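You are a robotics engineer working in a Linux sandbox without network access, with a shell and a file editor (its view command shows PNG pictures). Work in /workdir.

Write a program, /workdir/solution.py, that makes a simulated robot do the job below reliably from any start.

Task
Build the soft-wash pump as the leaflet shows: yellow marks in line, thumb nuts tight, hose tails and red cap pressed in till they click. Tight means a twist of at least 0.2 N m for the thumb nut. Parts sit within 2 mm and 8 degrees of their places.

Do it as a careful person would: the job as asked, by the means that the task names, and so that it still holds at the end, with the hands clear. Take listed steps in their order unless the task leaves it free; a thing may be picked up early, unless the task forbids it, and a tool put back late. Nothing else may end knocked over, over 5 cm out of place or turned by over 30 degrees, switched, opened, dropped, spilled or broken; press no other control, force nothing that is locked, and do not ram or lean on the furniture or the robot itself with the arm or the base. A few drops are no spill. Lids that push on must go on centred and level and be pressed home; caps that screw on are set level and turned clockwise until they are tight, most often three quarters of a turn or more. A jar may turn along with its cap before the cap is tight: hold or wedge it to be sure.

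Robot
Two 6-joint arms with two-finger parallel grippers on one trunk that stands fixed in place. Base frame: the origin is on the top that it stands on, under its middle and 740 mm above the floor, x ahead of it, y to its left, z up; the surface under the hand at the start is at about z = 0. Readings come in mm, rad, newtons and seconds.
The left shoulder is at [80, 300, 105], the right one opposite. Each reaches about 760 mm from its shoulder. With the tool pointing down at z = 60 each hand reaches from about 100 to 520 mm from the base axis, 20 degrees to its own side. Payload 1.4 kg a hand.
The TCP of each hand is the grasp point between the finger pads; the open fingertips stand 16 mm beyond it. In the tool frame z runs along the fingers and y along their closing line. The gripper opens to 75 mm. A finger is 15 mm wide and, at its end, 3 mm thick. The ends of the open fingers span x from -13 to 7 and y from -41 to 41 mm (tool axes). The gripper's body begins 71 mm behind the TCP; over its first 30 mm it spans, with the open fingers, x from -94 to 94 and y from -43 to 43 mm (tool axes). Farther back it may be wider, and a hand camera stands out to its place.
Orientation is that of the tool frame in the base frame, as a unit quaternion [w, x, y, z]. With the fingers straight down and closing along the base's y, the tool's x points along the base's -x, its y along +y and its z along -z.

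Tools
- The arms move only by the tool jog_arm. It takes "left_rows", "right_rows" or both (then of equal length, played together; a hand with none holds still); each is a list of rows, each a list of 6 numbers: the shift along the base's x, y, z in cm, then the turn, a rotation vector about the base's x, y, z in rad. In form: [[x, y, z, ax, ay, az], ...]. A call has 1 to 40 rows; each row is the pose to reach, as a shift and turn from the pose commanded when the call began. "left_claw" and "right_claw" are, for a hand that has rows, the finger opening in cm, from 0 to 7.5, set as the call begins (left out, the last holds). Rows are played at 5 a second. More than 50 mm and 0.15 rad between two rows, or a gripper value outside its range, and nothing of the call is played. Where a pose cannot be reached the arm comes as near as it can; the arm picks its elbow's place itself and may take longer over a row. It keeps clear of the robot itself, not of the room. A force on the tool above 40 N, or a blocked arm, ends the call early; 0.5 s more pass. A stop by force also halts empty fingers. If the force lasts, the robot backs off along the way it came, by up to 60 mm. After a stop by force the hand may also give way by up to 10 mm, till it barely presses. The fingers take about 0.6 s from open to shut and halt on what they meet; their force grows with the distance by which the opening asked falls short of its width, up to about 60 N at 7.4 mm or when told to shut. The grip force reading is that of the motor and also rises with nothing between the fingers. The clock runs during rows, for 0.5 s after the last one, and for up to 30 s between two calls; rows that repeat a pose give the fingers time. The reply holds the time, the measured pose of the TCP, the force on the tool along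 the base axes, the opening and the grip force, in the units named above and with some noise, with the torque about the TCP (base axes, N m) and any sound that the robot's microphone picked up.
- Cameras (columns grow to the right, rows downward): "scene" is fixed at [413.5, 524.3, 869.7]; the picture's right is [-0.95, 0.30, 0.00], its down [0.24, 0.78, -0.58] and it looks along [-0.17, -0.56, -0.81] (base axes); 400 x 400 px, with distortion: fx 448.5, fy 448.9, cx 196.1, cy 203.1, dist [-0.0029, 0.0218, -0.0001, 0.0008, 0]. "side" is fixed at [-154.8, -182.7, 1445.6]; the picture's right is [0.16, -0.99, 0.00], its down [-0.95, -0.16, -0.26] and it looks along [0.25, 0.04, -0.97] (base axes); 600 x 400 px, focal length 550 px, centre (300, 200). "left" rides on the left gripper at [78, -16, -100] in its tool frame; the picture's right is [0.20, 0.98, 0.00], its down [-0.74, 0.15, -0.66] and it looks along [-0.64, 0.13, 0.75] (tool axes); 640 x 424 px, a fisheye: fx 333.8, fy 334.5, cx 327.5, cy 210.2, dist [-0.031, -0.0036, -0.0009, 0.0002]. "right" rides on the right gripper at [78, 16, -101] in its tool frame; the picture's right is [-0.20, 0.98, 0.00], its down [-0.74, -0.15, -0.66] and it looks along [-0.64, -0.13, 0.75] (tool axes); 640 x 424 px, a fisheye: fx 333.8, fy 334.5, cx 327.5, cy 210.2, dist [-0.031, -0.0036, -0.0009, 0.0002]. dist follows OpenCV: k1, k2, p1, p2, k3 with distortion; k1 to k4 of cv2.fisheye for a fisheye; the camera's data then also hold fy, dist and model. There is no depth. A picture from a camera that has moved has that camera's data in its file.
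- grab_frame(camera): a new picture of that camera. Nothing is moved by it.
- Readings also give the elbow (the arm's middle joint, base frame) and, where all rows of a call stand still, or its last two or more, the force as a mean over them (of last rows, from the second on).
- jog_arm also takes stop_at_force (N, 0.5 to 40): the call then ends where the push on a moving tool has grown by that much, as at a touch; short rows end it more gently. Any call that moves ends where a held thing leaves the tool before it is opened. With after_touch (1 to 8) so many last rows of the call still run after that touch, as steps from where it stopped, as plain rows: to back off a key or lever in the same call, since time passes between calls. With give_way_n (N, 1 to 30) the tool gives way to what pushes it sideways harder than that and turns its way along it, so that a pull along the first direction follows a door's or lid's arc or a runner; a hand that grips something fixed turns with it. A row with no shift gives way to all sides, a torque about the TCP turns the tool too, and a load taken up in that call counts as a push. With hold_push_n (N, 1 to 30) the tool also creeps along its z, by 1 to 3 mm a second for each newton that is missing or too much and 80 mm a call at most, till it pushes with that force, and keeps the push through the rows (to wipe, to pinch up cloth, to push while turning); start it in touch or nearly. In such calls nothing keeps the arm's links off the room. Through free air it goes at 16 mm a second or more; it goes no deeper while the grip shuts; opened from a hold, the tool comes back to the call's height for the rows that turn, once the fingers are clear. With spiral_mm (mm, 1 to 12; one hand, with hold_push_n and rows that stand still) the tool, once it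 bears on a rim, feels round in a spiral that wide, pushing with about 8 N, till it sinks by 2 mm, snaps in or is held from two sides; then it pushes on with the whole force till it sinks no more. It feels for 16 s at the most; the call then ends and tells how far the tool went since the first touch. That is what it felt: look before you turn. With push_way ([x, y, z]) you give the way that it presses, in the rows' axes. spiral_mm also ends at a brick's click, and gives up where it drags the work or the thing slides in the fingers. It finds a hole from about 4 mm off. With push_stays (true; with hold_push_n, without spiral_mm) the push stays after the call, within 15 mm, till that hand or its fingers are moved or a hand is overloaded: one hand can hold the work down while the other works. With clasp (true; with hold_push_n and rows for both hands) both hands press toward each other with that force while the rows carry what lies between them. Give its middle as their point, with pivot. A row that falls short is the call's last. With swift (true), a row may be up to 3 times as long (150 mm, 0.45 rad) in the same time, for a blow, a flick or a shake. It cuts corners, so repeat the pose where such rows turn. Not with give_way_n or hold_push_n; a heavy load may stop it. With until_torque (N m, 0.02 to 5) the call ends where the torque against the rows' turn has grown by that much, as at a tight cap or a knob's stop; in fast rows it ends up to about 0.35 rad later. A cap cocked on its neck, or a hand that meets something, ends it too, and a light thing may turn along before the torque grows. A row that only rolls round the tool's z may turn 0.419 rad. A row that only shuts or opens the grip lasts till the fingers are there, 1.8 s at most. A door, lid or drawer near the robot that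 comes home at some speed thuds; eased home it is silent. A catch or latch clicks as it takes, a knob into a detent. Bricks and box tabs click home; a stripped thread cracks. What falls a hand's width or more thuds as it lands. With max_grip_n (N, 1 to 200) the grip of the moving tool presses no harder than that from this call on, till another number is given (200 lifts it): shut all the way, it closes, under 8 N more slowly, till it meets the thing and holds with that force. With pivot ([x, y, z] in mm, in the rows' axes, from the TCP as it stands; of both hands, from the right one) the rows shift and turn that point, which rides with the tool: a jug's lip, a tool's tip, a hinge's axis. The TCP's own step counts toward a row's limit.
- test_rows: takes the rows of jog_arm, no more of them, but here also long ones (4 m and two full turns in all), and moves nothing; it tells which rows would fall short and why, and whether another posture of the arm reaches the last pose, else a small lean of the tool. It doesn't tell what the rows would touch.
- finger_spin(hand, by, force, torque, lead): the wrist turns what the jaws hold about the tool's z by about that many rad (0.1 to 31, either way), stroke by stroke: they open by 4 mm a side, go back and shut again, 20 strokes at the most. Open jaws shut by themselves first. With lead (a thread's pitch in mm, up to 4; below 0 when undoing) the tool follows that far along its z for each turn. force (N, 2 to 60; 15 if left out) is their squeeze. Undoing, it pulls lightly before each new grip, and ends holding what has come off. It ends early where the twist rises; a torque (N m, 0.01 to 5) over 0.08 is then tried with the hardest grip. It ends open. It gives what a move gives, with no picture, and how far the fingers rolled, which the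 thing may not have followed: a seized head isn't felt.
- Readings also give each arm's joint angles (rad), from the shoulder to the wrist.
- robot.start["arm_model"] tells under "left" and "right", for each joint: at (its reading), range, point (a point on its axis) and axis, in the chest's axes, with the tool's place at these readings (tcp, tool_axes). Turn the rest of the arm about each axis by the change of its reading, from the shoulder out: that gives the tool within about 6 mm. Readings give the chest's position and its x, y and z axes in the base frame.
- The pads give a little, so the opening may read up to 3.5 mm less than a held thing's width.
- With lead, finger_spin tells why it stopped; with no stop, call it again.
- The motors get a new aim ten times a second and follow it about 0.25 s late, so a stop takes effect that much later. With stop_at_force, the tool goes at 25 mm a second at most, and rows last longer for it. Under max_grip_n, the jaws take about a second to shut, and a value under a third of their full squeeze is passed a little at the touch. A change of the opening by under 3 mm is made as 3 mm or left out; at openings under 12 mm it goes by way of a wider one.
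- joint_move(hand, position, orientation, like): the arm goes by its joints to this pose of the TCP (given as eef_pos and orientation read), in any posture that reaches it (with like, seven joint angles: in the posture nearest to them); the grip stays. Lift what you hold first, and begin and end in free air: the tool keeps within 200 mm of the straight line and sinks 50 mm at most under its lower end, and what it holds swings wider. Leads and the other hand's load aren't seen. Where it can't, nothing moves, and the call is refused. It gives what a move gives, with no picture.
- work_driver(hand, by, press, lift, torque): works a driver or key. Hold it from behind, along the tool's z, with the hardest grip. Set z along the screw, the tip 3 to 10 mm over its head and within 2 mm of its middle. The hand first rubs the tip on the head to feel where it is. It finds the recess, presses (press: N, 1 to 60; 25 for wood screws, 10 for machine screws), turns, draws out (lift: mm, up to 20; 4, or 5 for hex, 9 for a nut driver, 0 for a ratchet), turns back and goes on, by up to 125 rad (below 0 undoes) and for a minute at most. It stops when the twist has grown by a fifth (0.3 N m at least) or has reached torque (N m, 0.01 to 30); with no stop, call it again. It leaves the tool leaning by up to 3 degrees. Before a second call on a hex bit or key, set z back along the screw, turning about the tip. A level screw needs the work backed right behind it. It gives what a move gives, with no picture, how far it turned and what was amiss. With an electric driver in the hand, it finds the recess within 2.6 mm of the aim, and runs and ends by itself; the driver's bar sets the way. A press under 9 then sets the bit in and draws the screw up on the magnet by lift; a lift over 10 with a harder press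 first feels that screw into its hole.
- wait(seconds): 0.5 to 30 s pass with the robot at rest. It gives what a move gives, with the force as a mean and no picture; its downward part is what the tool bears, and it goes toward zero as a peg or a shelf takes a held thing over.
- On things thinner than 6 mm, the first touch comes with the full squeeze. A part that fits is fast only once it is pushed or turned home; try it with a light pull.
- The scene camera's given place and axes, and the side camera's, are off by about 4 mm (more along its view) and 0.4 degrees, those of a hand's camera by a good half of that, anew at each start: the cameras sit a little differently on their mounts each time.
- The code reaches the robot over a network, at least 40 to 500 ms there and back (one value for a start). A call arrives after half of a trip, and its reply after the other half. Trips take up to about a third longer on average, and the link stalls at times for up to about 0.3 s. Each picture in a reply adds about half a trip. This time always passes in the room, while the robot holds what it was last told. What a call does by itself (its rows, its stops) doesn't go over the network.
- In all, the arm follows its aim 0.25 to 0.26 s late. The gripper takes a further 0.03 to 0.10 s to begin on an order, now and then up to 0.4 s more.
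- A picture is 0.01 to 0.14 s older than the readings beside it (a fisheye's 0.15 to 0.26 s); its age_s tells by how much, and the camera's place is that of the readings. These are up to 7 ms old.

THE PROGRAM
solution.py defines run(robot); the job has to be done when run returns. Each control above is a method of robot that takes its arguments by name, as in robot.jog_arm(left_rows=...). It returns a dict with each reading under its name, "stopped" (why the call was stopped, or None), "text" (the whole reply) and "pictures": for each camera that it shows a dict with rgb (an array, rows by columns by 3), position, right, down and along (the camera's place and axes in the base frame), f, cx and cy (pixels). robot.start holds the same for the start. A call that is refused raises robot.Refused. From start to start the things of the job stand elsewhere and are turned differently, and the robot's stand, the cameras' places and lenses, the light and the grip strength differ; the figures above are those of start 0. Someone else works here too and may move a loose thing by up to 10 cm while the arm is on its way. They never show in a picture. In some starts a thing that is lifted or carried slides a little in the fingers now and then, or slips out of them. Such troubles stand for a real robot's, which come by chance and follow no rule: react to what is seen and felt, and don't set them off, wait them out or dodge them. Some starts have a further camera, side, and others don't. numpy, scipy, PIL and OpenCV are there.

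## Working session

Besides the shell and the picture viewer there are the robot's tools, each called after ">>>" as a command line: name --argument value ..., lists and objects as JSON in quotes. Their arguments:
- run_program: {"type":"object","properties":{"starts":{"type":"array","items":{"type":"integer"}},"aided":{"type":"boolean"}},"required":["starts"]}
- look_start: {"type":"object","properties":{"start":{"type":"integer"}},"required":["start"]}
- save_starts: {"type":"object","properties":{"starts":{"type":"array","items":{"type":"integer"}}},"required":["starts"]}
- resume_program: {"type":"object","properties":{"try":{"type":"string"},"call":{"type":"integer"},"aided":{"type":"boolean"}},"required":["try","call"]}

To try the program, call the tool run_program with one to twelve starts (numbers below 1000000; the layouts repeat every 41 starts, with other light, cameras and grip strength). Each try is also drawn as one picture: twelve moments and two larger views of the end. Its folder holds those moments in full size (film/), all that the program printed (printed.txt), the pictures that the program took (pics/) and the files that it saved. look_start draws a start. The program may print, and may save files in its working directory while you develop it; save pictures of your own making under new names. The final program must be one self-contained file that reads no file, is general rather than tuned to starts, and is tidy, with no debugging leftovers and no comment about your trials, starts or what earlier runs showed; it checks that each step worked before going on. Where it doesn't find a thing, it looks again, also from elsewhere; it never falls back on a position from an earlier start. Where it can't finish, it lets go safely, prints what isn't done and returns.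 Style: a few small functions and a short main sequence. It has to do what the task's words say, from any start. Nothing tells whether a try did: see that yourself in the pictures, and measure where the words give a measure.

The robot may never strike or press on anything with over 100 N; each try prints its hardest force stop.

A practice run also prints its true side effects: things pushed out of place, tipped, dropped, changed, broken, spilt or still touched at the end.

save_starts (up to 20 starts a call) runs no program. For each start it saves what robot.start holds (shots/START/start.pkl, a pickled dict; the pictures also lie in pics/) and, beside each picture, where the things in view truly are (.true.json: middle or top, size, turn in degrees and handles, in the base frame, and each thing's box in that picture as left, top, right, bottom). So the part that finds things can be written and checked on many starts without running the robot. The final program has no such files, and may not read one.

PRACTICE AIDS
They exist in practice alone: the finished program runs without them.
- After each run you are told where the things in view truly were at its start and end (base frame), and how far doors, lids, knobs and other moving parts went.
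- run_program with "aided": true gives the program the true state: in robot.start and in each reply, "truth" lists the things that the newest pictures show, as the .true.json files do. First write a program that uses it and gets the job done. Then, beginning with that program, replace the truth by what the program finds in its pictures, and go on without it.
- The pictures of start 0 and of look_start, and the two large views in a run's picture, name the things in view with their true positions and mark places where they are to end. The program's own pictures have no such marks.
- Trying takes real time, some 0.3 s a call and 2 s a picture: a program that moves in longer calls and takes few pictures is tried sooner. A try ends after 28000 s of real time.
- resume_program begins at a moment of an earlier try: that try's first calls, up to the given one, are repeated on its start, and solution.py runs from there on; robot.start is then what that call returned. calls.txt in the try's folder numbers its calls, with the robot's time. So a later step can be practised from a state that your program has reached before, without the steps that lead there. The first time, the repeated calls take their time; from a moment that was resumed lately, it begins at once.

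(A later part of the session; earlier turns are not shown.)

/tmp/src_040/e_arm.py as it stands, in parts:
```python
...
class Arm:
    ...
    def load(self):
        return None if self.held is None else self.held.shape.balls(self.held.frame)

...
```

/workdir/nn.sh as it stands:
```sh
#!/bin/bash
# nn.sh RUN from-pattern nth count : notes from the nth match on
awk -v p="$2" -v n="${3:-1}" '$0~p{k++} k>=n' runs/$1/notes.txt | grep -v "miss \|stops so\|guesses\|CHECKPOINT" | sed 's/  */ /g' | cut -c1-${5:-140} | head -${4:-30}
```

>>> run_program --starts '[290,323,287,289,292,293,294,295,296,297,298,300]'

```text
start 290: the program ran to its end; ended at 2052 s after 787 calls; force stops 0; side effects: none; picture: runs/041_start290/film.png
truly, at the start (base frame, mm): cam bearing middle [292.0, -264.0, 6.0], turned 74.0 degrees; drive housing middle [138.0, 172.0, 10.0], turned -17.0 degrees; diaphragm plate middle [322.0, 451.0, 8.0], turned 81.0 degrees; diaphragm piston middle [410.0, -6.0, 8.0], turned -125.0 degrees; inlet valve middle [472.0, -126.0, 8.0], turned -131.0 degrees; diaphragm piston middle [145.0, -73.0, 8.0], turned -31.0 degrees; inlet valve middle [370.0, -308.0, 8.0], turned -7.0 degrees; diaphragm piston middle [249.0, 121.0, 8.0], turned 163.0 degrees; inlet valve middle [452.0, -21.0, 8.0], turned -102.0 degrees; valve plate middle [308.0, 248.0, 15.0], turned 100.0 degrees; outlet valve middle [93.0, -119.0, 8.0], turned -86.0 degrees; pump cover middle [546.0, 473.0, 22.0], turned 35.0 degrees; thumb nut middle [254.0, -141.0, 13.0], turned 107.0 degrees; thumb nut middle [455.0, 79.0, 13.0], turned -14.0 degrees; thumb nut middle [85.0, 8.0, 13.0], turned 137.0 degrees; hose tail middle [250.0, -32.0, 8.0], turned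 -145.0 degrees
truly, at the end (base frame, mm): cam bearing middle [355.0, 85.0, 108.0], turned 75.0 degrees; drive housing middle [356.0, 85.0, 112.0], turned -90.0 degrees; diaphragm plate middle [356.0, 85.0, 130.0], turned 30.0 degrees; diaphragm piston middle [741.0, 552.0, 6.0], turned 1.0 degrees; inlet valve middle [472.0, -126.0, 8.0], turned -131.0 degrees; diaphragm piston middle [368.0, 107.0, 127.0], turned 21.0 degrees; inlet valve middle [370.0, -308.0, 8.0], turned -7.0 degrees; diaphragm piston middle [369.0, 63.0, 127.0], turned -146.0 degrees; inlet valve middle [452.0, -21.0, 8.0], turned -102.0 degrees; valve plate middle [308.0, 248.0, 15.0], turned 100.0 degrees; outlet valve middle [93.0, -119.0, 8.0], turned -86.0 degrees; pump cover middle [546.0, 473.0, 22.0], turned 35.0 degrees; thumb nut middle [254.0, -141.0, 13.0], turned 107.0 degrees; thumb nut middle [455.0, 79.0, 13.0], turned -14.0 degrees; thumb nut middle [85.0, 8.0, 13.0], turned 137.0 degrees; hose tail middle [250.0, -32.0, 8.0], turned -145.0 degrees
Trying again: the bearing is not where it was
Trying again: the piston lies otherwise than was thought
Trying again: the piston lies otherwise than was thought
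Trying again: the piston lies otherwise than was thought
Trying again: the piston was missed
Trying again: the piston is not where it was
Trying again: no piston was found
Trying again: no piston was found
Stopped, as a step failed too often. Not done: piston, plate, inlet, inlet, inlet, outlet, cover, nut, nut, nut, cap, tail, tail

start 323: the program ran to its end; ended at 2931 s after 1222 calls; force stops 0; side effects: none; picture: runs/041_start323/film.png
truly, at the start (base frame, mm): cam bearing middle [87.0, -20.0, 6.0], turned 16.0 degrees; drive housing middle [187.0, 580.0, 10.0], turned -103.0 degrees; diaphragm plate middle [130.0, 159.0, 8.0], turned 173.0 degrees; diaphragm piston middle [400.0, 125.0, 8.0], turned 131.0 degrees; inlet valve middle [213.0, 46.0, 8.0], turned -59.0 degrees; diaphragm piston middle [136.0, 45.0, 8.0], turned 6.0 degrees; inlet valve middle [198.0, -73.0, 8.0], turned 134.0 degrees; diaphragm piston middle [301.0, 104.0, 8.0], turned -81.0 degrees; inlet valve middle [471.0, -55.0, 8.0], turned 18.0 degrees; valve plate middle [325.0, 343.0, 15.0], turned -94.0 degrees; outlet valve middle [413.0, -81.0, 8.0], turned 1.0 degrees; pump cover middle [412.0, 533.0, 22.0], turned 7.0 degrees; thumb nut middle [222.0, -165.0, 13.0], turned 21.0 degrees; thumb nut middle [287.0, -213.0, 13.0], turned 24.0 degrees; thumb nut middle [38.0, 100.0, 13.0], turned -110.0 degrees; hose tail middle [423.0, 196.0, 8.0], turned 138.0 degrees
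truly, at the end (base frame, mm): cam bearing middle [305.0, 185.0, 108.0], turned 85.0 degrees; drive housing middle [305.0, 186.0, 112.0], turned 149.0 degrees; diaphragm plate middle [305.0, 186.0, 130.0], turned 149.0 degrees; diaphragm piston middle [317.0, 208.0, 127.0], turned -119.0 degrees; diaphragm piston middle [316.0, 164.0, 127.0], turned 55.0 degrees; inlet valve middle [280.0, 187.0, 148.0], turned 170.0 degrees; diaphragm piston middle [280.0, 187.0, 127.0], turned -113.0 degrees; valve plate middle [305.0, 186.0, 141.0], turned -91.0 degrees; pump cover middle [305.0, 186.0, 168.0], turned -91.0 degrees; thumb nut middle [284.0, 223.0, 180.0], turned 103.0 degrees; thumb nut middle [348.0, 184.0, 180.0], turned -133.0 degrees; thumb nut middle [283.0, 148.0, 180.0], turned 129.0 degrees; hose tail middle [324.0, 217.0, 186.0], turned 98.0 degrees; hose tail middle [323.0, 153.0, 186.0], turned -90.0 degrees; pressure cap middle [305.0, 186.0, 194.0], turned 137.0 degrees; pump motor middle [305.0, 185.0, 90.0], turned -91.0 degrees
Trying again: the piston lies otherwise than was thought
Trying again: the piston lies otherwise than was thought
Trying again: the piston lies otherwise than was thought
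The pump is built.

start 287: the program ran to its end; ended at 3157 s after 1194 calls; force stops 0; side effects: none; picture: runs/041_start287/film.png
truly, at the start (base frame, mm): cam bearing middle [169.0, -188.0, 6.0], turned 81.0 degrees; drive housing middle [132.0, -71.0, 10.0], turned -18.0 degrees; diaphragm plate middle [184.0, 131.0, 8.0], turned -32.0 degrees; diaphragm piston middle [439.0, -160.0, 8.0], turned -177.0 degrees; inlet valve middle [90.0, -172.0, 8.0], turned -23.0 degrees; diaphragm piston middle [249.0, -56.0, 8.0], turned -21.0 degrees; inlet valve middle [205.0, -330.0, 8.0], turned 149.0 degrees; diaphragm piston middle [297.0, -492.0, 8.0], turned 52.0 degrees; inlet valve middle [218.0, -169.0, 8.0], turned 17.0 degrees; valve plate middle [419.0, 39.0, 15.0], turned -80.0 degrees; outlet valve middle [290.0, 22.0, 8.0], turned 2.0 degrees; pump cover middle [357.0, 222.0, 22.0], turned 23.0 degrees; thumb nut middle [385.0, -214.0, 13.0], turned -133.0 degrees; thumb nut middle [114.0, -223.0, 13.0], turned 93.0 degrees; thumb nut middle [303.0, -468.0, 13.0], turned -104.0 degrees; hose tail middle [530.0, -379.0, 8.0], turned 0.0 degrees
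truly, at the end (base frame, mm): cam bearing middle [355.0, -115.0, 108.0], turned -152.0 degrees; drive housing middle [354.0, -115.0, 112.0], turned -91.0 degrees; diaphragm plate middle [356.0, -115.0, 130.0], turned -91.0 degrees; diaphragm piston middle [330.0, -114.0, 127.0], turned 73.0 degrees; inlet valve middle [329.0, -115.0, 148.0], turned 75.0 degrees; diaphragm piston middle [368.0, -94.0, 127.0], turned -35.0 degrees; diaphragm piston middle [367.0, -137.0, 127.0], turned 153.0 degrees; inlet valve middle [367.0, -94.0, 148.0], turned 25.0 degrees; valve plate middle [355.0, -116.0, 141.0], turned -91.0 degrees; outlet valve middle [354.0, -116.0, 158.0], turned -40.0 degrees; pump cover middle [355.0, -116.0, 168.0], turned -91.0 degrees; thumb nut middle [398.0, -116.0, 180.0], turned 142.0 degrees; thumb nut middle [333.0, -152.0, 180.0], turned 102.0 degrees; thumb nut middle [334.0, -77.0, 180.0], turned -53.0 degrees; hose tail middle [374.0, -84.0, 186.0], turned 90.0 degrees; hose tail middle [373.0, -148.0, 186.0], turned -109.0 degrees
Trying again: the bearing is not where it was
Trying again: the right arm found no free way
Trying again: the right arm found no free way
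The pump is built.

start 289: the program ran to its end; ended at 2724 s after 1149 calls; force stops 0; side effects: none; picture: runs/041_start289/film.png
truly, at the start (base frame, mm): cam bearing middle [422.0, -403.0, 6.0], turned 145.0 degrees; drive housing middle [115.0, 104.0, 10.0], turned -78.0 degrees; diaphragm plate middle [200.0, 284.0, 8.0], turned -1.0 degrees; diaphragm piston middle [175.0, -310.0, 8.0], turned 103.0 degrees; inlet valve middle [250.0, -124.0, 8.0], turned -9.0 degrees; diaphragm piston middle [176.0, -23.0, 8.0], turned -99.0 degrees; inlet valve middle [135.0, -62.0, 8.0], turned 176.0 degrees; diaphragm piston middle [179.0, -153.0, 8.0], turned 41.0 degrees; inlet valve middle [273.0, -82.0, 8.0], turned -128.0 degrees; valve plate middle [394.0, 148.0, 15.0], turned -77.0 degrees; outlet valve middle [484.0, -56.0, 8.0], turned -59.0 degrees; pump cover middle [482.0, 331.0, 22.0], turned -15.0 degrees; thumb nut middle [264.0, 80.0, 13.0], turned 63.0 degrees; thumb nut middle [237.0, -10.0, 13.0], turned -153.0 degrees; thumb nut middle [487.0, -326.0, 13.0], turned 133.0 degrees; hose tail middle [441.0, -1.0, 8.0], turned 4.0 degrees
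truly, at the end (base frame, mm): cam bearing middle [355.0, -15.0, 108.0], turned -150.0 degrees; drive housing middle [355.0, -14.0, 112.0], turned 29.0 degrees; diaphragm plate middle [355.0, -14.0, 130.0], turned -91.0 degrees; diaphragm piston middle [367.0, -35.0, 127.0], turned -70.0 degrees; inlet valve middle [330.0, -13.0, 148.0], turned -21.0 degrees; diaphragm piston middle [368.0, 8.0, 127.0], turned -131.0 degrees; inlet valve middle [368.0, 8.0, 148.0], turned 146.0 degrees; diaphragm piston middle [330.0, -13.0, 127.0], turned 39.0 degrees; inlet valve middle [367.0, -36.0, 148.0], turned -72.0 degrees; valve plate middle [355.0, -14.0, 141.0], turned -91.0 degrees; outlet valve middle [355.0, -14.0, 158.0], turned -49.0 degrees; pump cover middle [355.0, -14.0, 168.0], turned -91.0 degrees; thumb nut middle [334.0, 23.0, 180.0], turned 106.0 degrees; thumb nut middle [333.0, -52.0, 180.0], turned 147.0 degrees; thumb nut middle [398.0, -16.0, 180.0], turned 167.0 degrees; hose tail middle [374.0, 17.0, 186.0], turned 53.0 degrees
Trying again: the bearing is not where it was
Trying again: the tail is not where it was
The pump is built.

start 292: the program ran to its end; ended at 2707 s after 1158 calls; force stops 0; side effects: none; picture: runs/041_start292/film.png
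truly, at the start (base frame, mm): cam bearing middle [221.0, -8.0, 6.0], turned 92.0 degrees; drive housing middle [285.0, 235.0, 10.0], turned -90.0 degrees; diaphragm plate middle [190.0, 390.0, 8.0], turned 172.0 degrees; diaphragm piston middle [116.0, 96.0, 8.0], turned -68.0 degrees; inlet valve middle [204.0, 168.0, 8.0], turned -78.0 degrees; diaphragm piston middle [505.0, -186.0, 8.0], turned -31.0 degrees; inlet valve middle [217.0, 133.0, 8.0], turned -156.0 degrees; diaphragm piston middle [230.0, 50.0, 8.0], turned 29.0 degrees; inlet valve middle [93.0, -119.0, 8.0], turned -111.0 degrees; valve plate middle [419.0, 266.0, 15.0], turned 111.0 degrees; outlet valve middle [164.0, 120.0, 8.0], turned 6.0 degrees; pump cover middle [551.0, 428.0, 22.0], turned -147.0 degrees; thumb nut middle [221.0, -66.0, 13.0], turned 113.0 degrees; thumb nut middle [466.0, -254.0, 13.0], turned 108.0 degrees; thumb nut middle [190.0, -136.0, 13.0], turned 61.0 degrees; hose tail middle [257.0, -263.0, 8.0], turned 86.0 degrees
truly, at the end (base frame, mm): cam bearing middle [355.0, 85.0, 108.0], turned 91.0 degrees; drive housing middle [355.0, 86.0, 112.0], turned -91.0 degrees; diaphragm plate middle [355.0, 86.0, 130.0], turned 149.0 degrees; diaphragm piston middle [330.0, 87.0, 127.0], turned -52.0 degrees; inlet valve middle [366.0, 64.0, 148.0], turned -95.0 degrees; inlet valve middle [330.0, 87.0, 148.0], turned -140.0 degrees; diaphragm piston middle [367.0, 64.0, 127.0], turned 40.0 degrees; inlet valve middle [367.0, 108.0, 148.0], turned -110.0 degrees; valve plate middle [355.0, 86.0, 141.0], turned 29.0 degrees; outlet valve middle [354.0, 86.0, 158.0], turned 5.0 degrees; pump cover middle [355.0, 86.0, 168.0], turned -91.0 degrees; thumb nut middle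 [398.0, 84.0, 180.0], turned -129.0 degrees; thumb nut middle [333.0, 48.0, 180.0], turned -57.0 degrees; thumb nut middle [334.0, 123.0, 180.0], turned 61.0 degrees; hose tail middle [372.0, 53.0, 186.0], turned -103.0 degrees; hose tail middle [374.0, 117.0, 186.0], turned 166.0 degrees
Trying again: the nut is not where it was
Trying again: the nut lies otherwise than was thought
The pump is built.

start 293: the program ran to its end; ended at 2709 s after 1136 calls; force stops 0; side effects: none; picture: runs/041_start293/film.png
truly, at the start (base frame, mm): cam bearing middle [241.0, -65.0, 6.0], turned -178.0 degrees; drive housing middle [216.0, 208.0, 10.0], turned 64.0 degrees; diaphragm plate middle [315.0, 478.0, 8.0], turned -119.0 degrees; diaphragm piston middle [186.0, 81.0, 8.0], turned 135.0 degrees; inlet valve middle [347.0, 231.0, 8.0], turned -5.0 degrees; diaphragm piston middle [293.0, -3.0, 8.0], turned 51.0 degrees; inlet valve middle [490.0, -31.0, 8.0], turned 160.0 degrees; diaphragm piston middle [251.0, -278.0, 8.0], turned 54.0 degrees; inlet valve middle [466.0, 86.0, 8.0], turned 8.0 degrees; valve plate middle [431.0, 247.0, 15.0], turned -96.0 degrees; outlet valve middle [257.0, 98.0, 8.0], turned 25.0 degrees; pump cover middle [505.0, 392.0, 22.0], turned -114.0 degrees; thumb nut middle [163.0, -209.0, 13.0], turned 166.0 degrees; thumb nut middle [456.0, -142.0, 13.0], turned -116.0 degrees; thumb nut middle [576.0, -204.0, 13.0], turned -177.0 degrees; hose tail middle [165.0, -69.0, 8.0], turned 118.0 degrees
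truly, at the end (base frame, mm): cam bearing middle [355.0, 85.0, 108.0], turned -177.0 degrees; drive housing middle [355.0, 86.0, 112.0], turned 29.0 degrees; diaphragm plate middle [355.0, 86.0, 130.0], turned 149.0 degrees; diaphragm piston middle [367.0, 108.0, 127.0], turned 115.0 degrees; inlet valve middle [367.0, 108.0, 148.0], turned -6.0 degrees; diaphragm piston middle [330.0, 87.0, 127.0], turned 40.0 degrees; inlet valve middle [366.0, 64.0, 148.0], turned 130.0 degrees; diaphragm piston middle [366.0, 64.0, 127.0], turned 84.0 degrees; inlet valve middle [330.0, 87.0, 148.0], turned 55.0 degrees; valve plate middle [355.0, 86.0, 141.0], turned -91.0 degrees; outlet valve middle [354.0, 86.0, 158.0], turned 3.0 degrees; pump cover middle [355.0, 86.0, 168.0], turned -91.0 degrees; thumb nut middle [398.0, 84.0, 180.0], turned 155.0 degrees; thumb nut middle [333.0, 48.0, 180.0], turned 155.0 degrees; thumb nut middle [334.0, 123.0, 180.0], turned 15.0 degrees; hose tail middle [373.0, 53.0, 186.0], turned -103.0 degrees
The pump is built.

start 294: the program ran to its end; ended at 2782 s after 1089 calls; force stops 0; side effects: none; picture: runs/041_start294/film.png
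truly, at the start (base frame, mm): cam bearing middle [179.0, 158.0, 6.0], turned -94.0 degrees; drive housing middle [271.0, 217.0, 10.0], turned -85.0 degrees; diaphragm plate middle [205.0, 391.0, 8.0], turned -50.0 degrees; diaphragm piston middle [186.0, -186.0, 8.0], turned 56.0 degrees; inlet valve middle [141.0, 109.0, 8.0], turned 170.0 degrees; diaphragm piston middle [232.0, 109.0, 8.0], turned 12.0 degrees; inlet valve middle [219.0, -246.0, 8.0], turned -153.0 degrees; diaphragm piston middle [361.0, -281.0, 8.0], turned 177.0 degrees; inlet valve middle [264.0, 41.0, 8.0], turned -115.0 degrees; valve plate middle [407.0, 217.0, 15.0], turned -93.0 degrees; outlet valve middle [250.0, -16.0, 8.0], turned -112.0 degrees; pump cover middle [408.0, 409.0, 22.0], turned 10.0 degrees; thumb nut middle [528.0, -137.0, 13.0], turned -11.0 degrees; thumb nut middle [532.0, -187.0, 13.0], turned -100.0 degrees; thumb nut middle [223.0, -88.0, 13.0], turned 12.0 degrees; hose tail middle [124.0, -86.0, 8.0], turned 1.0 degrees
truly, at the end (base frame, mm): cam bearing middle [355.0, 85.0, 108.0], turned -118.0 degrees; drive housing middle [355.0, 86.0, 112.0], turned -91.0 degrees; diaphragm plate middle [355.0, 86.0, 130.0], turned -91.0 degrees; diaphragm piston middle [368.0, 108.0, 127.0], turned 104.0 degrees; inlet valve middle [366.0, 64.0, 148.0], turned 178.0 degrees; diaphragm piston middle [330.0, 87.0, 127.0], turned 54.0 degrees; inlet valve middle [368.0, 108.0, 148.0], turned -80.0 degrees; diaphragm piston middle [366.0, 64.0, 127.0], turned -95.0 degrees; inlet valve middle [330.0, 87.0, 148.0], turned -148.0 degrees; valve plate middle [355.0, 86.0, 141.0], turned -91.0 degrees; outlet valve middle [355.0, 86.0, 158.0], turned -86.0 degrees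; pump cover middle [355.0, 86.0, 168.0], turned -91.0 degrees; thumb nut middle [334.0, 123.0, 180.0], turned 121.0 degrees; thumb nut middle [333.0, 48.0, 180.0], turned 177.0 degrees; thumb nut middle [398.0, 84.0, 180.0], turned -132.0 degrees; hose tail middle [372.0, 53.0, 186.0], turned -115.0 degrees
The pump is built.

start 295: the program ran to its end; ended at 3129 s after 1185 calls; force stops 0; side effects: none; picture: runs/041_start295/film.png
truly, at the start (base frame, mm): cam bearing middle [260.0, 139.0, 6.0], turned 173.0 degrees; drive housing middle [135.0, 112.0, 10.0], turned 171.0 degrees; diaphragm plate middle [272.0, 331.0, 8.0], turned 18.0 degrees; diaphragm piston middle [188.0, -24.0, 8.0], turned 101.0 degrees; inlet valve middle [459.0, -376.0, 8.0], turned 157.0 degrees; diaphragm piston middle [488.0, -58.0, 8.0], turned -86.0 degrees; inlet valve middle [341.0, 144.0, 8.0], turned 63.0 degrees; diaphragm piston middle [493.0, -97.0, 8.0], turned -53.0 degrees; inlet valve middle [477.0, -290.0, 8.0], turned 168.0 degrees; valve plate middle [439.0, 152.0, 15.0], turned -101.0 degrees; outlet valve middle [219.0, -102.0, 8.0], turned 65.0 degrees; pump cover middle [472.0, 368.0, 22.0], turned -104.0 degrees; thumb nut middle [460.0, -151.0, 13.0], turned -17.0 degrees; thumb nut middle [289.0, -371.0, 13.0], turned -163.0 degrees; thumb nut middle [525.0, -353.0, 13.0], turned 57.0 degrees; hose tail middle [188.0, -296.0, 8.0], turned -133.0 degrees
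truly, at the end (base frame, mm): cam bearing middle [355.0, -15.0, 108.0], turned 170.0 degrees; drive housing middle [355.0, -14.0, 112.0], turned -91.0 degrees; diaphragm plate middle [355.0, -14.0, 130.0], turned -91.0 degrees; diaphragm piston middle [368.0, 8.0, 127.0], turned 78.0 degrees; diaphragm piston middle [367.0, -35.0, 127.0], turned -68.0 degrees; inlet valve middle [330.0, -13.0, 148.0], turned 32.0 degrees; diaphragm piston middle [330.0, -13.0, 127.0], turned -43.0 degrees; valve plate middle [355.0, -14.0, 141.0], turned -91.0 degrees; outlet valve middle [355.0, -14.0, 158.0], turned 53.0 degrees; pump cover middle [355.0, -14.0, 168.0], turned -91.0 degrees; thumb nut middle [398.0, -16.0, 180.0], turned 2.0 degrees; thumb nut middle [334.0, 23.0, 180.0], turned 173.0 degrees; thumb nut middle [333.0, -52.0, 180.0], turned 157.0 degrees; hose tail middle [374.0, 17.0, 186.0], turned 90.0 degrees; hose tail middle [372.0, -47.0, 186.0], turned -56.0 degrees; pressure cap middle [355.0, -15.0, 195.0], turned 48.0 degrees
Trying again: the right arm found no free way
Trying again: the tail lies otherwise than was thought
The pump is built.

start 296: the program ran to its end; ended at 3242 s after 1166 calls; force stops 0; side effects: none; picture: runs/041_start296/film.png
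truly, at the start (base frame, mm): cam bearing middle [188.0, 198.0, 6.0], turned -88.0 degrees; drive housing middle [248.0, 329.0, 10.0], turned 158.0 degrees; diaphragm plate middle [258.0, 479.0, 8.0], turned 102.0 degrees; diaphragm piston middle [228.0, 73.0, 8.0], turned -76.0 degrees; inlet valve middle [279.0, 85.0, 8.0], turned 40.0 degrees; diaphragm piston middle [463.0, 98.0, 8.0], turned 142.0 degrees; inlet valve middle [210.0, -136.0, 8.0], turned -152.0 degrees; diaphragm piston middle [343.0, -182.0, 8.0], turned 148.0 degrees; inlet valve middle [194.0, 19.0, 8.0], turned 160.0 degrees; valve plate middle [429.0, 349.0, 15.0], turned -140.0 degrees; outlet valve middle [256.0, -26.0, 8.0], turned 86.0 degrees; pump cover middle [446.0, 518.0, 22.0], turned -54.0 degrees; thumb nut middle [472.0, 162.0, 13.0], turned 46.0 degrees; thumb nut middle [246.0, -92.0, 13.0], turned -179.0 degrees; thumb nut middle [100.0, 74.0, 13.0], turned 161.0 degrees; hose tail middle [539.0, -110.0, 8.0], turned 146.0 degrees
truly, at the end (base frame, mm): cam bearing middle [355.0, 185.0, 108.0], turned -110.0 degrees; drive housing middle [355.0, 186.0, 112.0], turned -91.0 degrees; diaphragm plate middle [355.0, 186.0, 130.0], turned 29.0 degrees; diaphragm piston middle [367.0, 208.0, 127.0], turned -4.0 degrees; inlet valve middle [329.0, 186.0, 148.0], turned 73.0 degrees; diaphragm piston middle [330.0, 186.0, 127.0], turned 123.0 degrees; inlet valve middle [367.0, 207.0, 148.0], turned -49.0 degrees; diaphragm piston middle [367.0, 164.0, 127.0], turned 168.0 degrees; inlet valve middle [366.0, 164.0, 148.0], turned -161.0 degrees; valve plate middle [354.0, 185.0, 141.0], turned 149.0 degrees; outlet valve middle [354.0, 186.0, 158.0], turned 129.0 degrees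; pump cover middle [355.0, 185.0, 168.0], turned -90.0 degrees; thumb nut middle [333.0, 148.0, 180.0], turned 94.0 degrees; thumb nut middle [334.0, 222.0, 180.0], turned 177.0 degrees; thumb nut middle [398.0, 184.0, 180.0], turned 167.0 degrees; hose tail middle [373.0, 153.0, 186.0], turned -65.0 degrees
Trying again: the outlet is not where it was
Trying again: the nut is not where it was
The pump is built.

start 297: the program ran to its end; ended at 2802 s after 1051 calls; force stops 0; side effects: none; picture: runs/041_start297/film.png
truly, at the start (base frame, mm): cam bearing middle [225.0, -125.0, 6.0], turned -163.0 degrees; drive housing middle [174.0, 168.0, 10.0], turned -130.0 degrees; diaphragm plate middle [215.0, 382.0, 8.0], turned 29.0 degrees; diaphragm piston middle [486.0, -44.0, 8.0], turned 53.0 degrees; inlet valve middle [251.0, 59.0, 8.0], turned -85.0 degrees; diaphragm piston middle [489.0, 263.0, 8.0], turned 101.0 degrees; inlet valve middle [219.0, -34.0, 8.0], turned 96.0 degrees; inlet valve middle [487.0, -145.0, 8.0], turned 21.0 degrees; valve plate middle [363.0, 357.0, 15.0], turned 175.0 degrees; outlet valve middle [208.0, 20.0, 8.0], turned 26.0 degrees; pump cover middle [494.0, 589.0, 22.0], turned 84.0 degrees; thumb nut middle [489.0, 6.0, 13.0], turned 26.0 degrees; thumb nut middle [454.0, 162.0, 13.0], turned 101.0 degrees; thumb nut middle [492.0, 108.0, 13.0], turned 114.0 degrees; hose tail middle [495.0, -95.0, 8.0], turned 17.0 degrees; hose tail middle [427.0, -169.0, 8.0], turned 21.0 degrees
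truly, at the end (base frame, mm): cam bearing middle [355.0, 185.0, 108.0], turned -158.0 degrees; drive housing middle [355.0, 186.0, 112.0], turned 149.0 degrees; diaphragm plate middle [354.0, 185.0, 130.0], turned 29.0 degrees; diaphragm piston middle [330.0, 186.0, 127.0], turned 100.0 degrees; valve plate middle [354.0, 185.0, 141.0], turned 149.0 degrees; pump cover middle [354.0, 185.0, 168.0], turned -91.0 degrees; thumb nut middle [398.0, 184.0, 180.0], turned 39.0 degrees; thumb nut middle [333.0, 148.0, 180.0], turned 118.0 degrees; thumb nut middle [334.0, 222.0, 180.0], turned 155.0 degrees; hose tail middle [373.0, 217.0, 186.0], turned 100.0 degrees; hose tail middle [372.0, 153.0, 186.0], turned -91.0 degrees; pressure cap middle [354.0, 185.0, 194.0], turned 77.0 degrees; pump motor middle [355.0, 185.0, 90.0], turned -91.0 degrees
The pump is built.

start 298: the program ran to its end; ended at 2802 s after 1168 calls; force stops 0; side effects: none; picture: runs/041_start298/film.png
truly, at the start (base frame, mm): cam bearing middle [307.0, 202.0, 6.0], turned 9.0 degrees; drive housing middle [214.0, 172.0, 10.0], turned -81.0 degrees; diaphragm plate middle [190.0, 324.0, 8.0], turned -89.0 degrees; diaphragm piston middle [200.0, 71.0, 8.0], turned 7.0 degrees; inlet valve middle [243.0, -268.0, 8.0], turned -131.0 degrees; diaphragm piston middle [516.0, -182.0, 8.0], turned 67.0 degrees; inlet valve middle [480.0, -74.0, 8.0], turned -42.0 degrees; diaphragm piston middle [189.0, -175.0, 8.0], turned -54.0 degrees; inlet valve middle [235.0, -37.0, 8.0], turned 174.0 degrees; valve plate middle [426.0, 247.0, 15.0], turned -69.0 degrees; outlet valve middle [245.0, 14.0, 8.0], turned 115.0 degrees; pump cover middle [482.0, 447.0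, 22.0], turned 11.0 degrees; thumb nut middle [71.0, -72.0, 13.0], turned -155.0 degrees; thumb nut middle [467.0, -328.0, 13.0], turned -178.0 degrees; thumb nut middle [291.0, -25.0, 13.0], turned -132.0 degrees; hose tail middle [192.0, 20.0, 8.0], turned 91.0 degrees
truly, at the end (base frame, mm): cam bearing middle [355.0, 85.0, 108.0], turned -61.0 degrees; drive housing middle [355.0, 86.0, 112.0], turned -91.0 degrees; diaphragm plate middle [355.0, 86.0, 130.0], turned -91.0 degrees; diaphragm piston middle [367.0, 64.0, 127.0], turned 25.0 degrees; inlet valve middle [330.0, 87.0, 148.0], turned -80.0 degrees; diaphragm piston middle [331.0, 87.0, 127.0], turned 84.0 degrees; inlet valve middle [368.0, 108.0, 148.0], turned -21.0 degrees; diaphragm piston middle [368.0, 108.0, 127.0], turned -14.0 degrees; inlet valve middle [367.0, 64.0, 148.0], turned -162.0 degrees; valve plate middle [355.0, 86.0, 141.0], turned -91.0 degrees; outlet valve middle [355.0, 86.0, 158.0], turned 135.0 degrees; pump cover middle [355.0, 86.0, 168.0], turned -91.0 degrees; thumb nut middle [334.0, 123.0, 180.0], turned 98.0 degrees; thumb nut middle [398.0, 84.0, 180.0], turned -159.0 degrees; thumb nut middle [333.0, 48.0, 180.0], turned 83.0 degrees; hose tail middle [373.0, 53.0, 186.0], turned -117.0 degrees
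Trying again: the bearing is not where it was
Trying again: the outlet is not where it was
The pump is built.

start 300: the program ran to its end; ended at 2904 s after 1089 calls; force stops 0; side effects: none; picture: runs/041_start300/film.png
truly, at the start (base frame, mm): cam bearing middle [243.0, -21.0, 6.0], turned -88.0 degrees; drive housing middle [129.0, 80.0, 10.0], turned 82.0 degrees; diaphragm plate middle [288.0, 305.0, 8.0], turned 83.0 degrees; diaphragm piston middle [132.0, -147.0, 8.0], turned -6.0 degrees; inlet valve middle [232.0, -68.0, 8.0], turned -40.0 degrees; diaphragm piston middle [126.0, -28.0, 8.0], turned 46.0 degrees; inlet valve middle [182.0, -104.0, 8.0], turned -100.0 degrees; diaphragm piston middle [488.0, -348.0, 8.0], turned 75.0 degrees; inlet valve middle [468.0, -24.0, 8.0], turned 143.0 degrees; valve plate middle [448.0, 200.0, 15.0], turned 100.0 degrees; outlet valve middle [515.0, -256.0, 8.0], turned -49.0 degrees; pump cover middle [453.0, 345.0, 22.0], turned -6.0 degrees; thumb nut middle [447.0, -427.0, 13.0], turned 50.0 degrees; thumb nut middle [492.0, -144.0, 13.0], turned 156.0 degrees; thumb nut middle [287.0, 66.0, 13.0], turned -21.0 degrees; hose tail middle [241.0, -256.0, 8.0], turned -144.0 degrees
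truly, at the end (base frame, mm): cam bearing middle [355.0, -15.0, 108.0], turned -99.0 degrees; drive housing middle [355.0, -14.0, 112.0], turned 29.0 degrees; diaphragm plate middle [355.0, -14.0, 130.0], turned 29.0 degrees; diaphragm piston middle [368.0, 8.0, 127.0], turned 3.0 degrees; valve plate middle [355.0, -14.0, 141.0], turned 29.0 degrees; pump cover middle [355.0, -15.0, 168.0], turned -91.0 degrees; thumb nut middle [398.0, -16.0, 180.0], turned 154.0 degrees; thumb nut middle [333.0, -52.0, 180.0], turned 121.0 degrees; thumb nut middle [334.0, 23.0, 180.0], turned 168.0 degrees; hose tail middle [375.0, 17.0, 186.0], turned 144.0 degrees; hose tail middle [373.0, -47.0, 186.0], turned -116.0 degrees; pressure cap middle [355.0, -15.0, 194.0], turned 85.0 degrees
The pump is built.
```

```bash
cd /workdir; ./nn.sh 041_start290 "CHECKPOINT 5" 1 90 170 | grep -v "FOUND"
```

```text
c339 cost 20.13 0.95 -2.50
c339 PLAN piston left [406.4 -6.6 7.8] [194.4 262.8 8.9]
c345 FLIP 0.77
c345 #91 INSPECT piston piston [-0.9 0.7 0. ] 0.00 0.68 0.93
c345 #91 locate piston [-0.1 -0. 0.2 0.1 0.1 -0. ] sh 0.68/98
c348 #92 locate piston [ 0.5 0.3 -0.4 0.1 0.1 -0. ] sh 0.64/196
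c352 #93 locate piston [-1.2 -0.6 0.9 0.3 0.6 0. ] sh 0.56/294
c354 #94 locate piston [ 0.1 0.1 -0.1 -0.1 0.1 0.3] sh 0.67/294
c355 gap 16.40 17.80 59.20 1.12
c357 #95 held [-0. 0.6 -0. -0. 0.1 0. ] sh 0.61/67 sh 0.64/67
c357 best tool 0.41
c366 cost 6.95 0.36 1.12
c366 PLAN piston left [195. 255. 8.9] None
c371 FLIP 0.80
c371 #96 INSPECT piston piston [-1.1 4.7 -1.1] 90.01 0.43 0.99
c374 FLIP 0.81
c374 #97 INSPECT piston piston [-3.7 5. -1.1] 90.01 0.45 0.92
c374 TROUBLE the piston lies otherwise than was thought
c377 cost 20.08 0.77 -2.38
c377 PLAN piston right [191.3 260. 7.8] [ 280.8 -278.4 8.9]
c383 #98 INSPECT piston piston [ 1.3 -2. 1.1] 90.01 0.60 0.92
c386 #99 INSPECT piston piston [3.1 0.1 1.1] 90.01 0.57 0.94
c386 TROUBLE the piston lies otherwise than was thought
c389 cost 7.16 0.56 1.12
c389 PLAN piston left [194.4 260.1 8.9] None
c395 FLIP 0.74
c395 #100 INSPECT piston piston [-1.3 -1.6 -1.1] 90.01 0.46 0.99
c398 FLIP 0.80
c398 #101 INSPECT piston piston [-1.2 -1.8 -1.1] 90.01 0.42 0.99
c398 TROUBLE the piston lies otherwise than was thought
c401 cost 20.04 1.36 -2.38
c401 PLAN piston left [193.2 258.2 7.8] [195.5 247.2 8.9]
c407 #102 INSPECT piston piston [0.2 1.5 1.1] 90.01 0.49 0.91
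c410 FLIP 0.77
c410 #103 INSPECT piston piston [0.4 1. 0. ] 0.00 0.43 0.88
c413 #104 locate piston [ 2.4 -0.2 -0.8 -0.2 0.1 0. ] sh 0.38/98
c416 #105 locate piston [-3.5 -2.5 1.7 0.1 0. -0. ] sh 0.35/195
c418 #106 locate piston [-4.4 -3.4 2.8 0. -0.1 0.1] sh 0.33/291
c422 #107 locate piston [ 1.7 1.5 1.5 0.2 -0.1 -0. ] sh 0.38/292
c426 #108 locate piston [ 0.3 0.1 -0. -0.2 -0.2 -0. ] sh 0.41/291
c427 gap 0.00 17.80 41.60 0.74
c429 TROUBLE the piston was missed
c432 cost 18.02 0.24 -2.38
c432 PLAN piston right [190. 254.8 12.9] [ 289.7 -291.2 8.9]
c438 #109 INSPECT piston inlet [-15. -15. -5.2] 89.65 0.00 0.00
c441 #110 INSPECT piston inlet [-14.9 -15.1 -5.2] 89.65 0.01 0.00
c441 TROUBLE the piston is not where it was
c456 AROUND [190. 254.8 12.9] [112, 113, 114]
c506 SURVEY [116, 117, 118, 119, 120, 121, 122, 124, 125, 126, 127, 128, 129, 130]
c550 SURVEY [132, 133, 134, 135, 136, 138, 139, 140, 141, 142, 143, 144]
c597 SURVEY [146, 147, 148, 149, 150, 151, 153, 154, 155, 156, 157, 158, 159]
c644 SURVEY [161, 162, 163, 164, 165, 166, 168, 169, 170, 171, 172, 173, 174]
c644 TROUBLE no piston was found
c690 SURVEY [176, 177, 178, 179, 180, 182, 183, 184, 185, 186, 187, 188]
c737 SURVEY [190, 191, 192, 193, 194, 195, 197, 198, 199, 200, 201, 202, 203]
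```

```bash
cd /workdir && python3 show.py 041_start290 91 95-103 108 109 -c 110 -s 3 -n 4; grep -A1 "^c37[14]\|^c39[58]\|^c410" runs/041_start290/notes.txt | grep guesses | cut -c1-200;  grep "guesses\|INSPECT piston\|FLIP\|PLAN piston" runs/041_start323/notes.txt | awk '/PLAN piston/{k=1} k' | head -50 | cut -c1-170
```

```text
c371 guesses piston 0 e0.51 f0.98 a285 =1.39; piston 180 e0.48 f0.99 a267 =1.23; piston 90 e0.49 f0.98 a260 =1.22;
c374 guesses piston 0 e0.52 f0.99 a285 =1.40; piston 180 e0.48 f0.92 a268 =1.24; piston 90 e0.45 f0.97 a257 =1.18;
c395 guesses piston 0 e0.47 f1.00 a285 =1.35; piston 90 e0.57 f0.90 a265 =1.32; piston 90 e0.49 f0.85 a257 =1.21;
c398 guesses piston 0 e0.45 f0.99 a286 =1.33; piston 90 e0.52 f0.95 a270 =1.27; piston 180 e0.40 f0.99 a265 =1.15;
c410 guesses piston 0 e0.57 f0.92 a261 =1.43; piston 90 e0.47 f0.86 a265 =1.26; piston 90 e0.45 f0.94 a266 =1.24;
c229 PLAN piston left [295.3 103.9   7.8] None
c235 guesses piston 0 e0.87 f1.00 a292 =1.77; piston 0 e0.86 f0.99 a289 =1.73; piston 180 e0.63 f1.00 a274 =1.39;
c235 FLIP 0.60
c235 #64 INSPECT piston piston [ 1.9  1.7 -2.3] 180.01 0.67 1.00
c238 guesses piston 0 e0.88 f0.99 a294 =1.78; piston 0 e0.87 f0.99 a288 =1.74; piston 180 e0.67 f0.99 a278 =1.43;
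c238 FLIP 0.64
c238 #65 INSPECT piston piston [ 1.9  1.7 -3. ] 180.01 0.68 0.99
c240 PLAN piston left [297.2 105.7   4.8] None
c245 guesses piston 0 e0.76 f0.98 a282 =1.64; piston 180 e0.67 f1.00 a279 =1.48; piston 180 e0.66 f0.99 a282 =1.46;
c245 FLIP 0.58
c245 #66 INSPECT piston piston [-3.5  2.1  3. ] 0.00 0.66 0.99
c262 PLAN piston left [395.2 125.3   7.8] None
c267 guesses piston 0 e0.80 f0.98 a312 =1.70; piston 0 e0.79 f0.97 a293 =1.62; piston 90 e0.67 f0.93 a283 =1.40;
c267 FLIP 2.05
c267 #70 INSPECT piston piston [ 0.5  1.5 -2.6] 0.00 0.80 0.98
c298 PLAN piston left [130.   46.1   7.8] None
c304 guesses piston 0 e0.87 f0.99 a313 =1.77; piston 0 e0.87 f0.99 a313 =1.74; piston 180 e0.74 f0.96 a293 =1.49;
c304 FLIP 2.41
c304 #81 INSPECT piston piston [ 1.3  1.5 -0.5] 0.00 0.87 0.99
c334 PLAN piston left [165.  -15.    7.8] [223.2 397.6   8.9]
c340 guesses piston 180 e0.74 f0.97 a291 =1.56; piston 180 e0.73 f0.96 a282 =1.51; piston 90 e0.58 f0.93 a260 =1.30;
c340 FLIP 0.44
c340 #91 INSPECT piston piston [ 2.1 -0.6 -0.5] 0.00 0.74 0.97
c357 PLAN piston left [225.  390.    8.9] None
c362 guesses piston 0 e0.55 f0.98 a290 =1.43; piston 180 e0.58 f0.97 a273 =1.33; tail 0 e0.57 f0.97 a252 =1.26;
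c362 FLIP 0.76
c362 #95 INSPECT piston piston [-0.6  9.1 -1.1] 90.01 0.59 0.97
c365 guesses piston 0 e0.53 f0.96 a292 =1.41; piston 180 e0.57 f0.96 a276 =1.32; piston 90 e0.51 f0.97 a268 =1.25;
c365 FLIP 0.80
c365 #96 INSPECT piston piston [ 0.1  9.2 -1.1] 90.01 0.57 0.96
c368 PLAN piston left [225.1 399.2   7.8] [168.9   6.8   8.9]
c373 guesses piston 90 e0.60 f0.94 a292 =1.40; tail 98 e0.59 f0.89 a251 =1.35; tail 98 e0.57 f0.93 a250 =1.34;
c373 #97 INSPECT piston piston [ 4.8 10.8  1.1] 90.01 0.60 0.94
c376 guesses piston 0 e0.50 f0.93 a270 =1.38; piston 90 e0.52 f0.93 a260 =1.29; piston 90 e0.51 f0.94 a264 =1.29;
c376 FLIP 0.77
c376 #98 INSPECT piston piston [-0.3 -0.6  0. ] 0.00 0.50 0.90
c394 PLAN piston left [165.    0.    8.9] None
c400 guesses piston 0 e0.88 f0.98 a287 =1.76; piston 180 e0.75 f0.98 a279 =1.53; piston 90 e0.57 f0.94 a259 =1.29;
c400 FLIP 0.94
c400 #103 INSPECT piston piston [ 0.2  4.  -1.1] 90.01 0.88 0.98
c403 guesses piston 0 e0.86 f0.99 a288 =1.74; piston 180 e0.74 f0.99 a278 =1.51; piston 90 e0.54 f0.93 a271 =1.29;
c403 FLIP 0.97
c403 #104 INSPECT piston piston [ 0.5  3.3 -1.1] 90.01 0.86 0.99
c406 PLAN piston left [165.5   3.3   7.8] None
c411 guesses piston 0 e0.82 f0.98 a315 =1.72; piston 0 e0.81 f0.98 a299 =1.65; piston 180 e0.70 f0.95 a285 =1.42;
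c411 FLIP 2.58
c411 #105 INSPECT piston piston [-0.2 -1.8 -1.6] 0.00 0.81 0.98
c491 guesses inlet 0 e0.55 f0.90 a197 =1.42; inlet 0 e0.51 f0.85 a205 =1.39; inlet 90 e0.45 f0.86 a199 =1.22;
c533 guesses inlet 0 e0.82 f0.96 a237 =1.71; inlet 0 e0.82 f0.96 a230 =1.67; inlet 90 e0.63 f0.94 a219 =1.37;
c569 guesses inlet 0 e0.83 f0.93 a226 =1.73; inlet 0 e0.83 f0.93 a225 =1.71; inlet 90 e0.69 f0.93 a221 =1.47;
```

View /workdir/v/a.png

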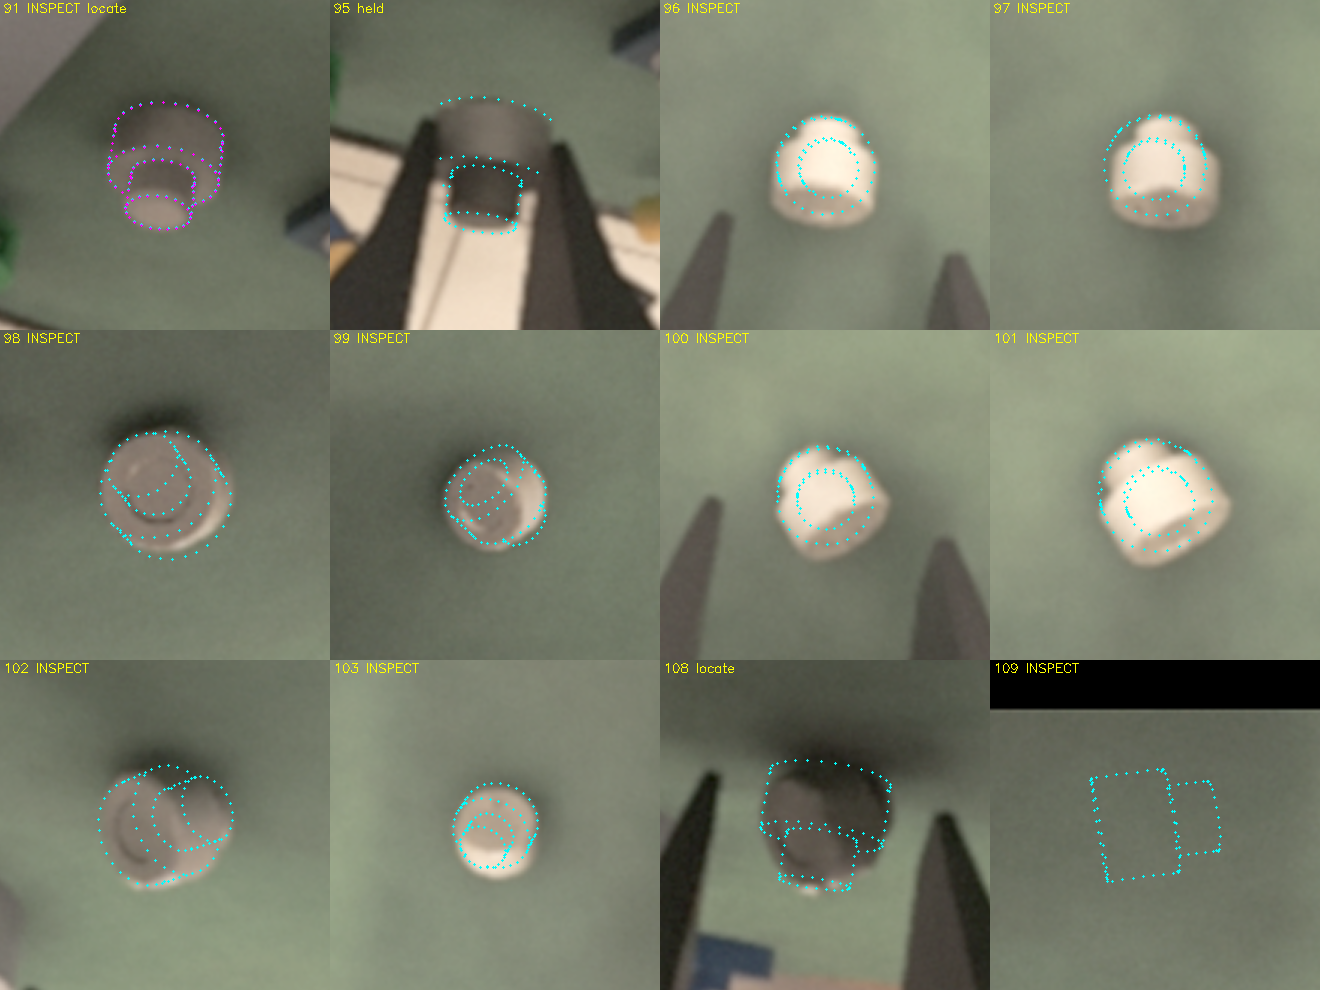

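```bash
cd /workdir && cat > q27.py <<'EOF'
import re,glob,sys,numpy as np
rows=[]
for f in sorted(glob.glob('runs/03[89]_*/notes.txt')+glob.glob('runs/04*/notes.txt')):
    L=open(f).read().split('\n')
    for i,l in enumerate(L):
        if ' gap ' in l:
            loc=next(x for x in L[i::-1] if ' locate ' in x); ins=next((x for x in L[i::-1] if ' INSPECT ' in x),None)
            g,w,F,miss=map(float,l.split()[2:6]); sh=float(loc.split()[-1].split('/')[0])
            rows.append((loc.split()[3],sh,float(ins.split()[-2]) if ins else 0,-4.5<g-w<2.5,miss,f[5:17],l.split()[0],g-w))
for k in sorted({r[0] for r in rows}):
    a=np.array([r[1:3] for r in rows if r[0]==k and r[3]]); print(k,len(a),np.percentile(a[:,0],[0,2,5,10,50]).round(2),np.percentile(a[:,1],[0,2,5,10,50]).round(2))
for r in rows:
    if not r[3] and r[4]<6: print(r)
EOF
python3 q27.py; python3 - <<'EOF'
import glob,json,collections
c=collections.Counter()
for f in glob.glob('/workdir/shots/*/pics/*scene*.true.json'):
    d=json.load(open(f)); d=d if isinstance(d,list) else d.get('things',d)
    for t in d:
        if 'tilt' in t: c[t['name'],round(t['tilt']/3)*3]+=1
print(sorted(c.items()))
EOF
```

```text
[(('cam bearing', 0), 40), (('diaphragm piston', 0), 117), (('diaphragm piston', 180), 2), (('diaphragm plate', 0), 40), (('drive housing', 0), 40), (('hose tail', 0), 1), (('hose tail', 99), 41), (('inlet valve', 0), 117), (('inlet valve', 90), 1), (('inlet valve', 180), 1), (('outlet valve', 0), 40), (('pump cover', 0), 40), (('thumb nut', 72), 1), (('thumb nut', 90), 119), (('valve plate', 0), 40)]Traceback (most recent call last):
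  File "/workdir/q27.py", line 8, in <module>
    g,w,F,miss=map(float,l.split()[2:6]); sh=float(loc.split()[-1].split('/')[0])
    ^^^^^^^^^^
ValueError: not enough values to unpack (expected 4, got 3)
```

```bash
cd /workdir && sed -i "s#runs/03\[89\]_#runs/039_#" q27.py && python3 q27.py
```

```text
bearing 37 [0.51 0.52 0.53 0.54 0.58] [0.63 0.63 0.64 0.65 0.71]
cap 32 [0.41 0.43 0.45 0.45 0.52] [0.6  0.61 0.61 0.62 0.7 ]
cover 38 [0.58 0.59 0.6  0.62 0.7 ] [0.73 0.73 0.74 0.77 0.82]
diaphragm 35 [0.64 0.65 0.68 0.73 0.87] [0.88 0.88 0.88 0.89 0.9 ]
housing 35 [0.72 0.74 0.76 0.76 0.89] [0.93 0.94 0.94 0.94 0.97]
inlet 106 [0.39 0.46 0.51 0.56 0.66] [0.55 0.55 0.61 0.65 0.76]
nut 117 [0.47 0.51 0.54 0.56 0.66] [0.57 0.6  0.64 0.66 0.77]
outlet 33 [0.52 0.53 0.54 0.54 0.67] [0.75 0.75 0.76 0.78 0.84]
piston 110 [0.38 0.5  0.53 0.56 0.66] [0.5  0.66 0.69 0.73 0.81]
plate 35 [0.67 0.68 0.69 0.71 0.8 ] [0.87 0.87 0.87 0.87 0.9 ]
tail 100 [0.39 0.43 0.46 0.47 0.55] [0.46 0.48 0.52 0.53 0.63]
('tail', 0.36, 0.7, False, 4.55, '039_start243', 'c1137', -5.4)
('inlet', 0.44, 0.49, False, 4.68, '039_start244', 'c497', -15.4)
('tail', 0.63, 0.81, False, 1.22, '040_start250', 'c1040', 5.1)
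('inlet', 0.57, 0.66, False, 1.19, '040_start258', 'c518', -15.4)
('inlet', 0.34, 0.46, False, 1.8, '040_start258', 'c540', -15.4)
('tail', 0.54, 0.54, False, 1.42, '040_start258', 'c1113', -16.5)
('piston', 0.41, 0.43, False, 0.74, '041_start290', 'c427', -17.8)
```

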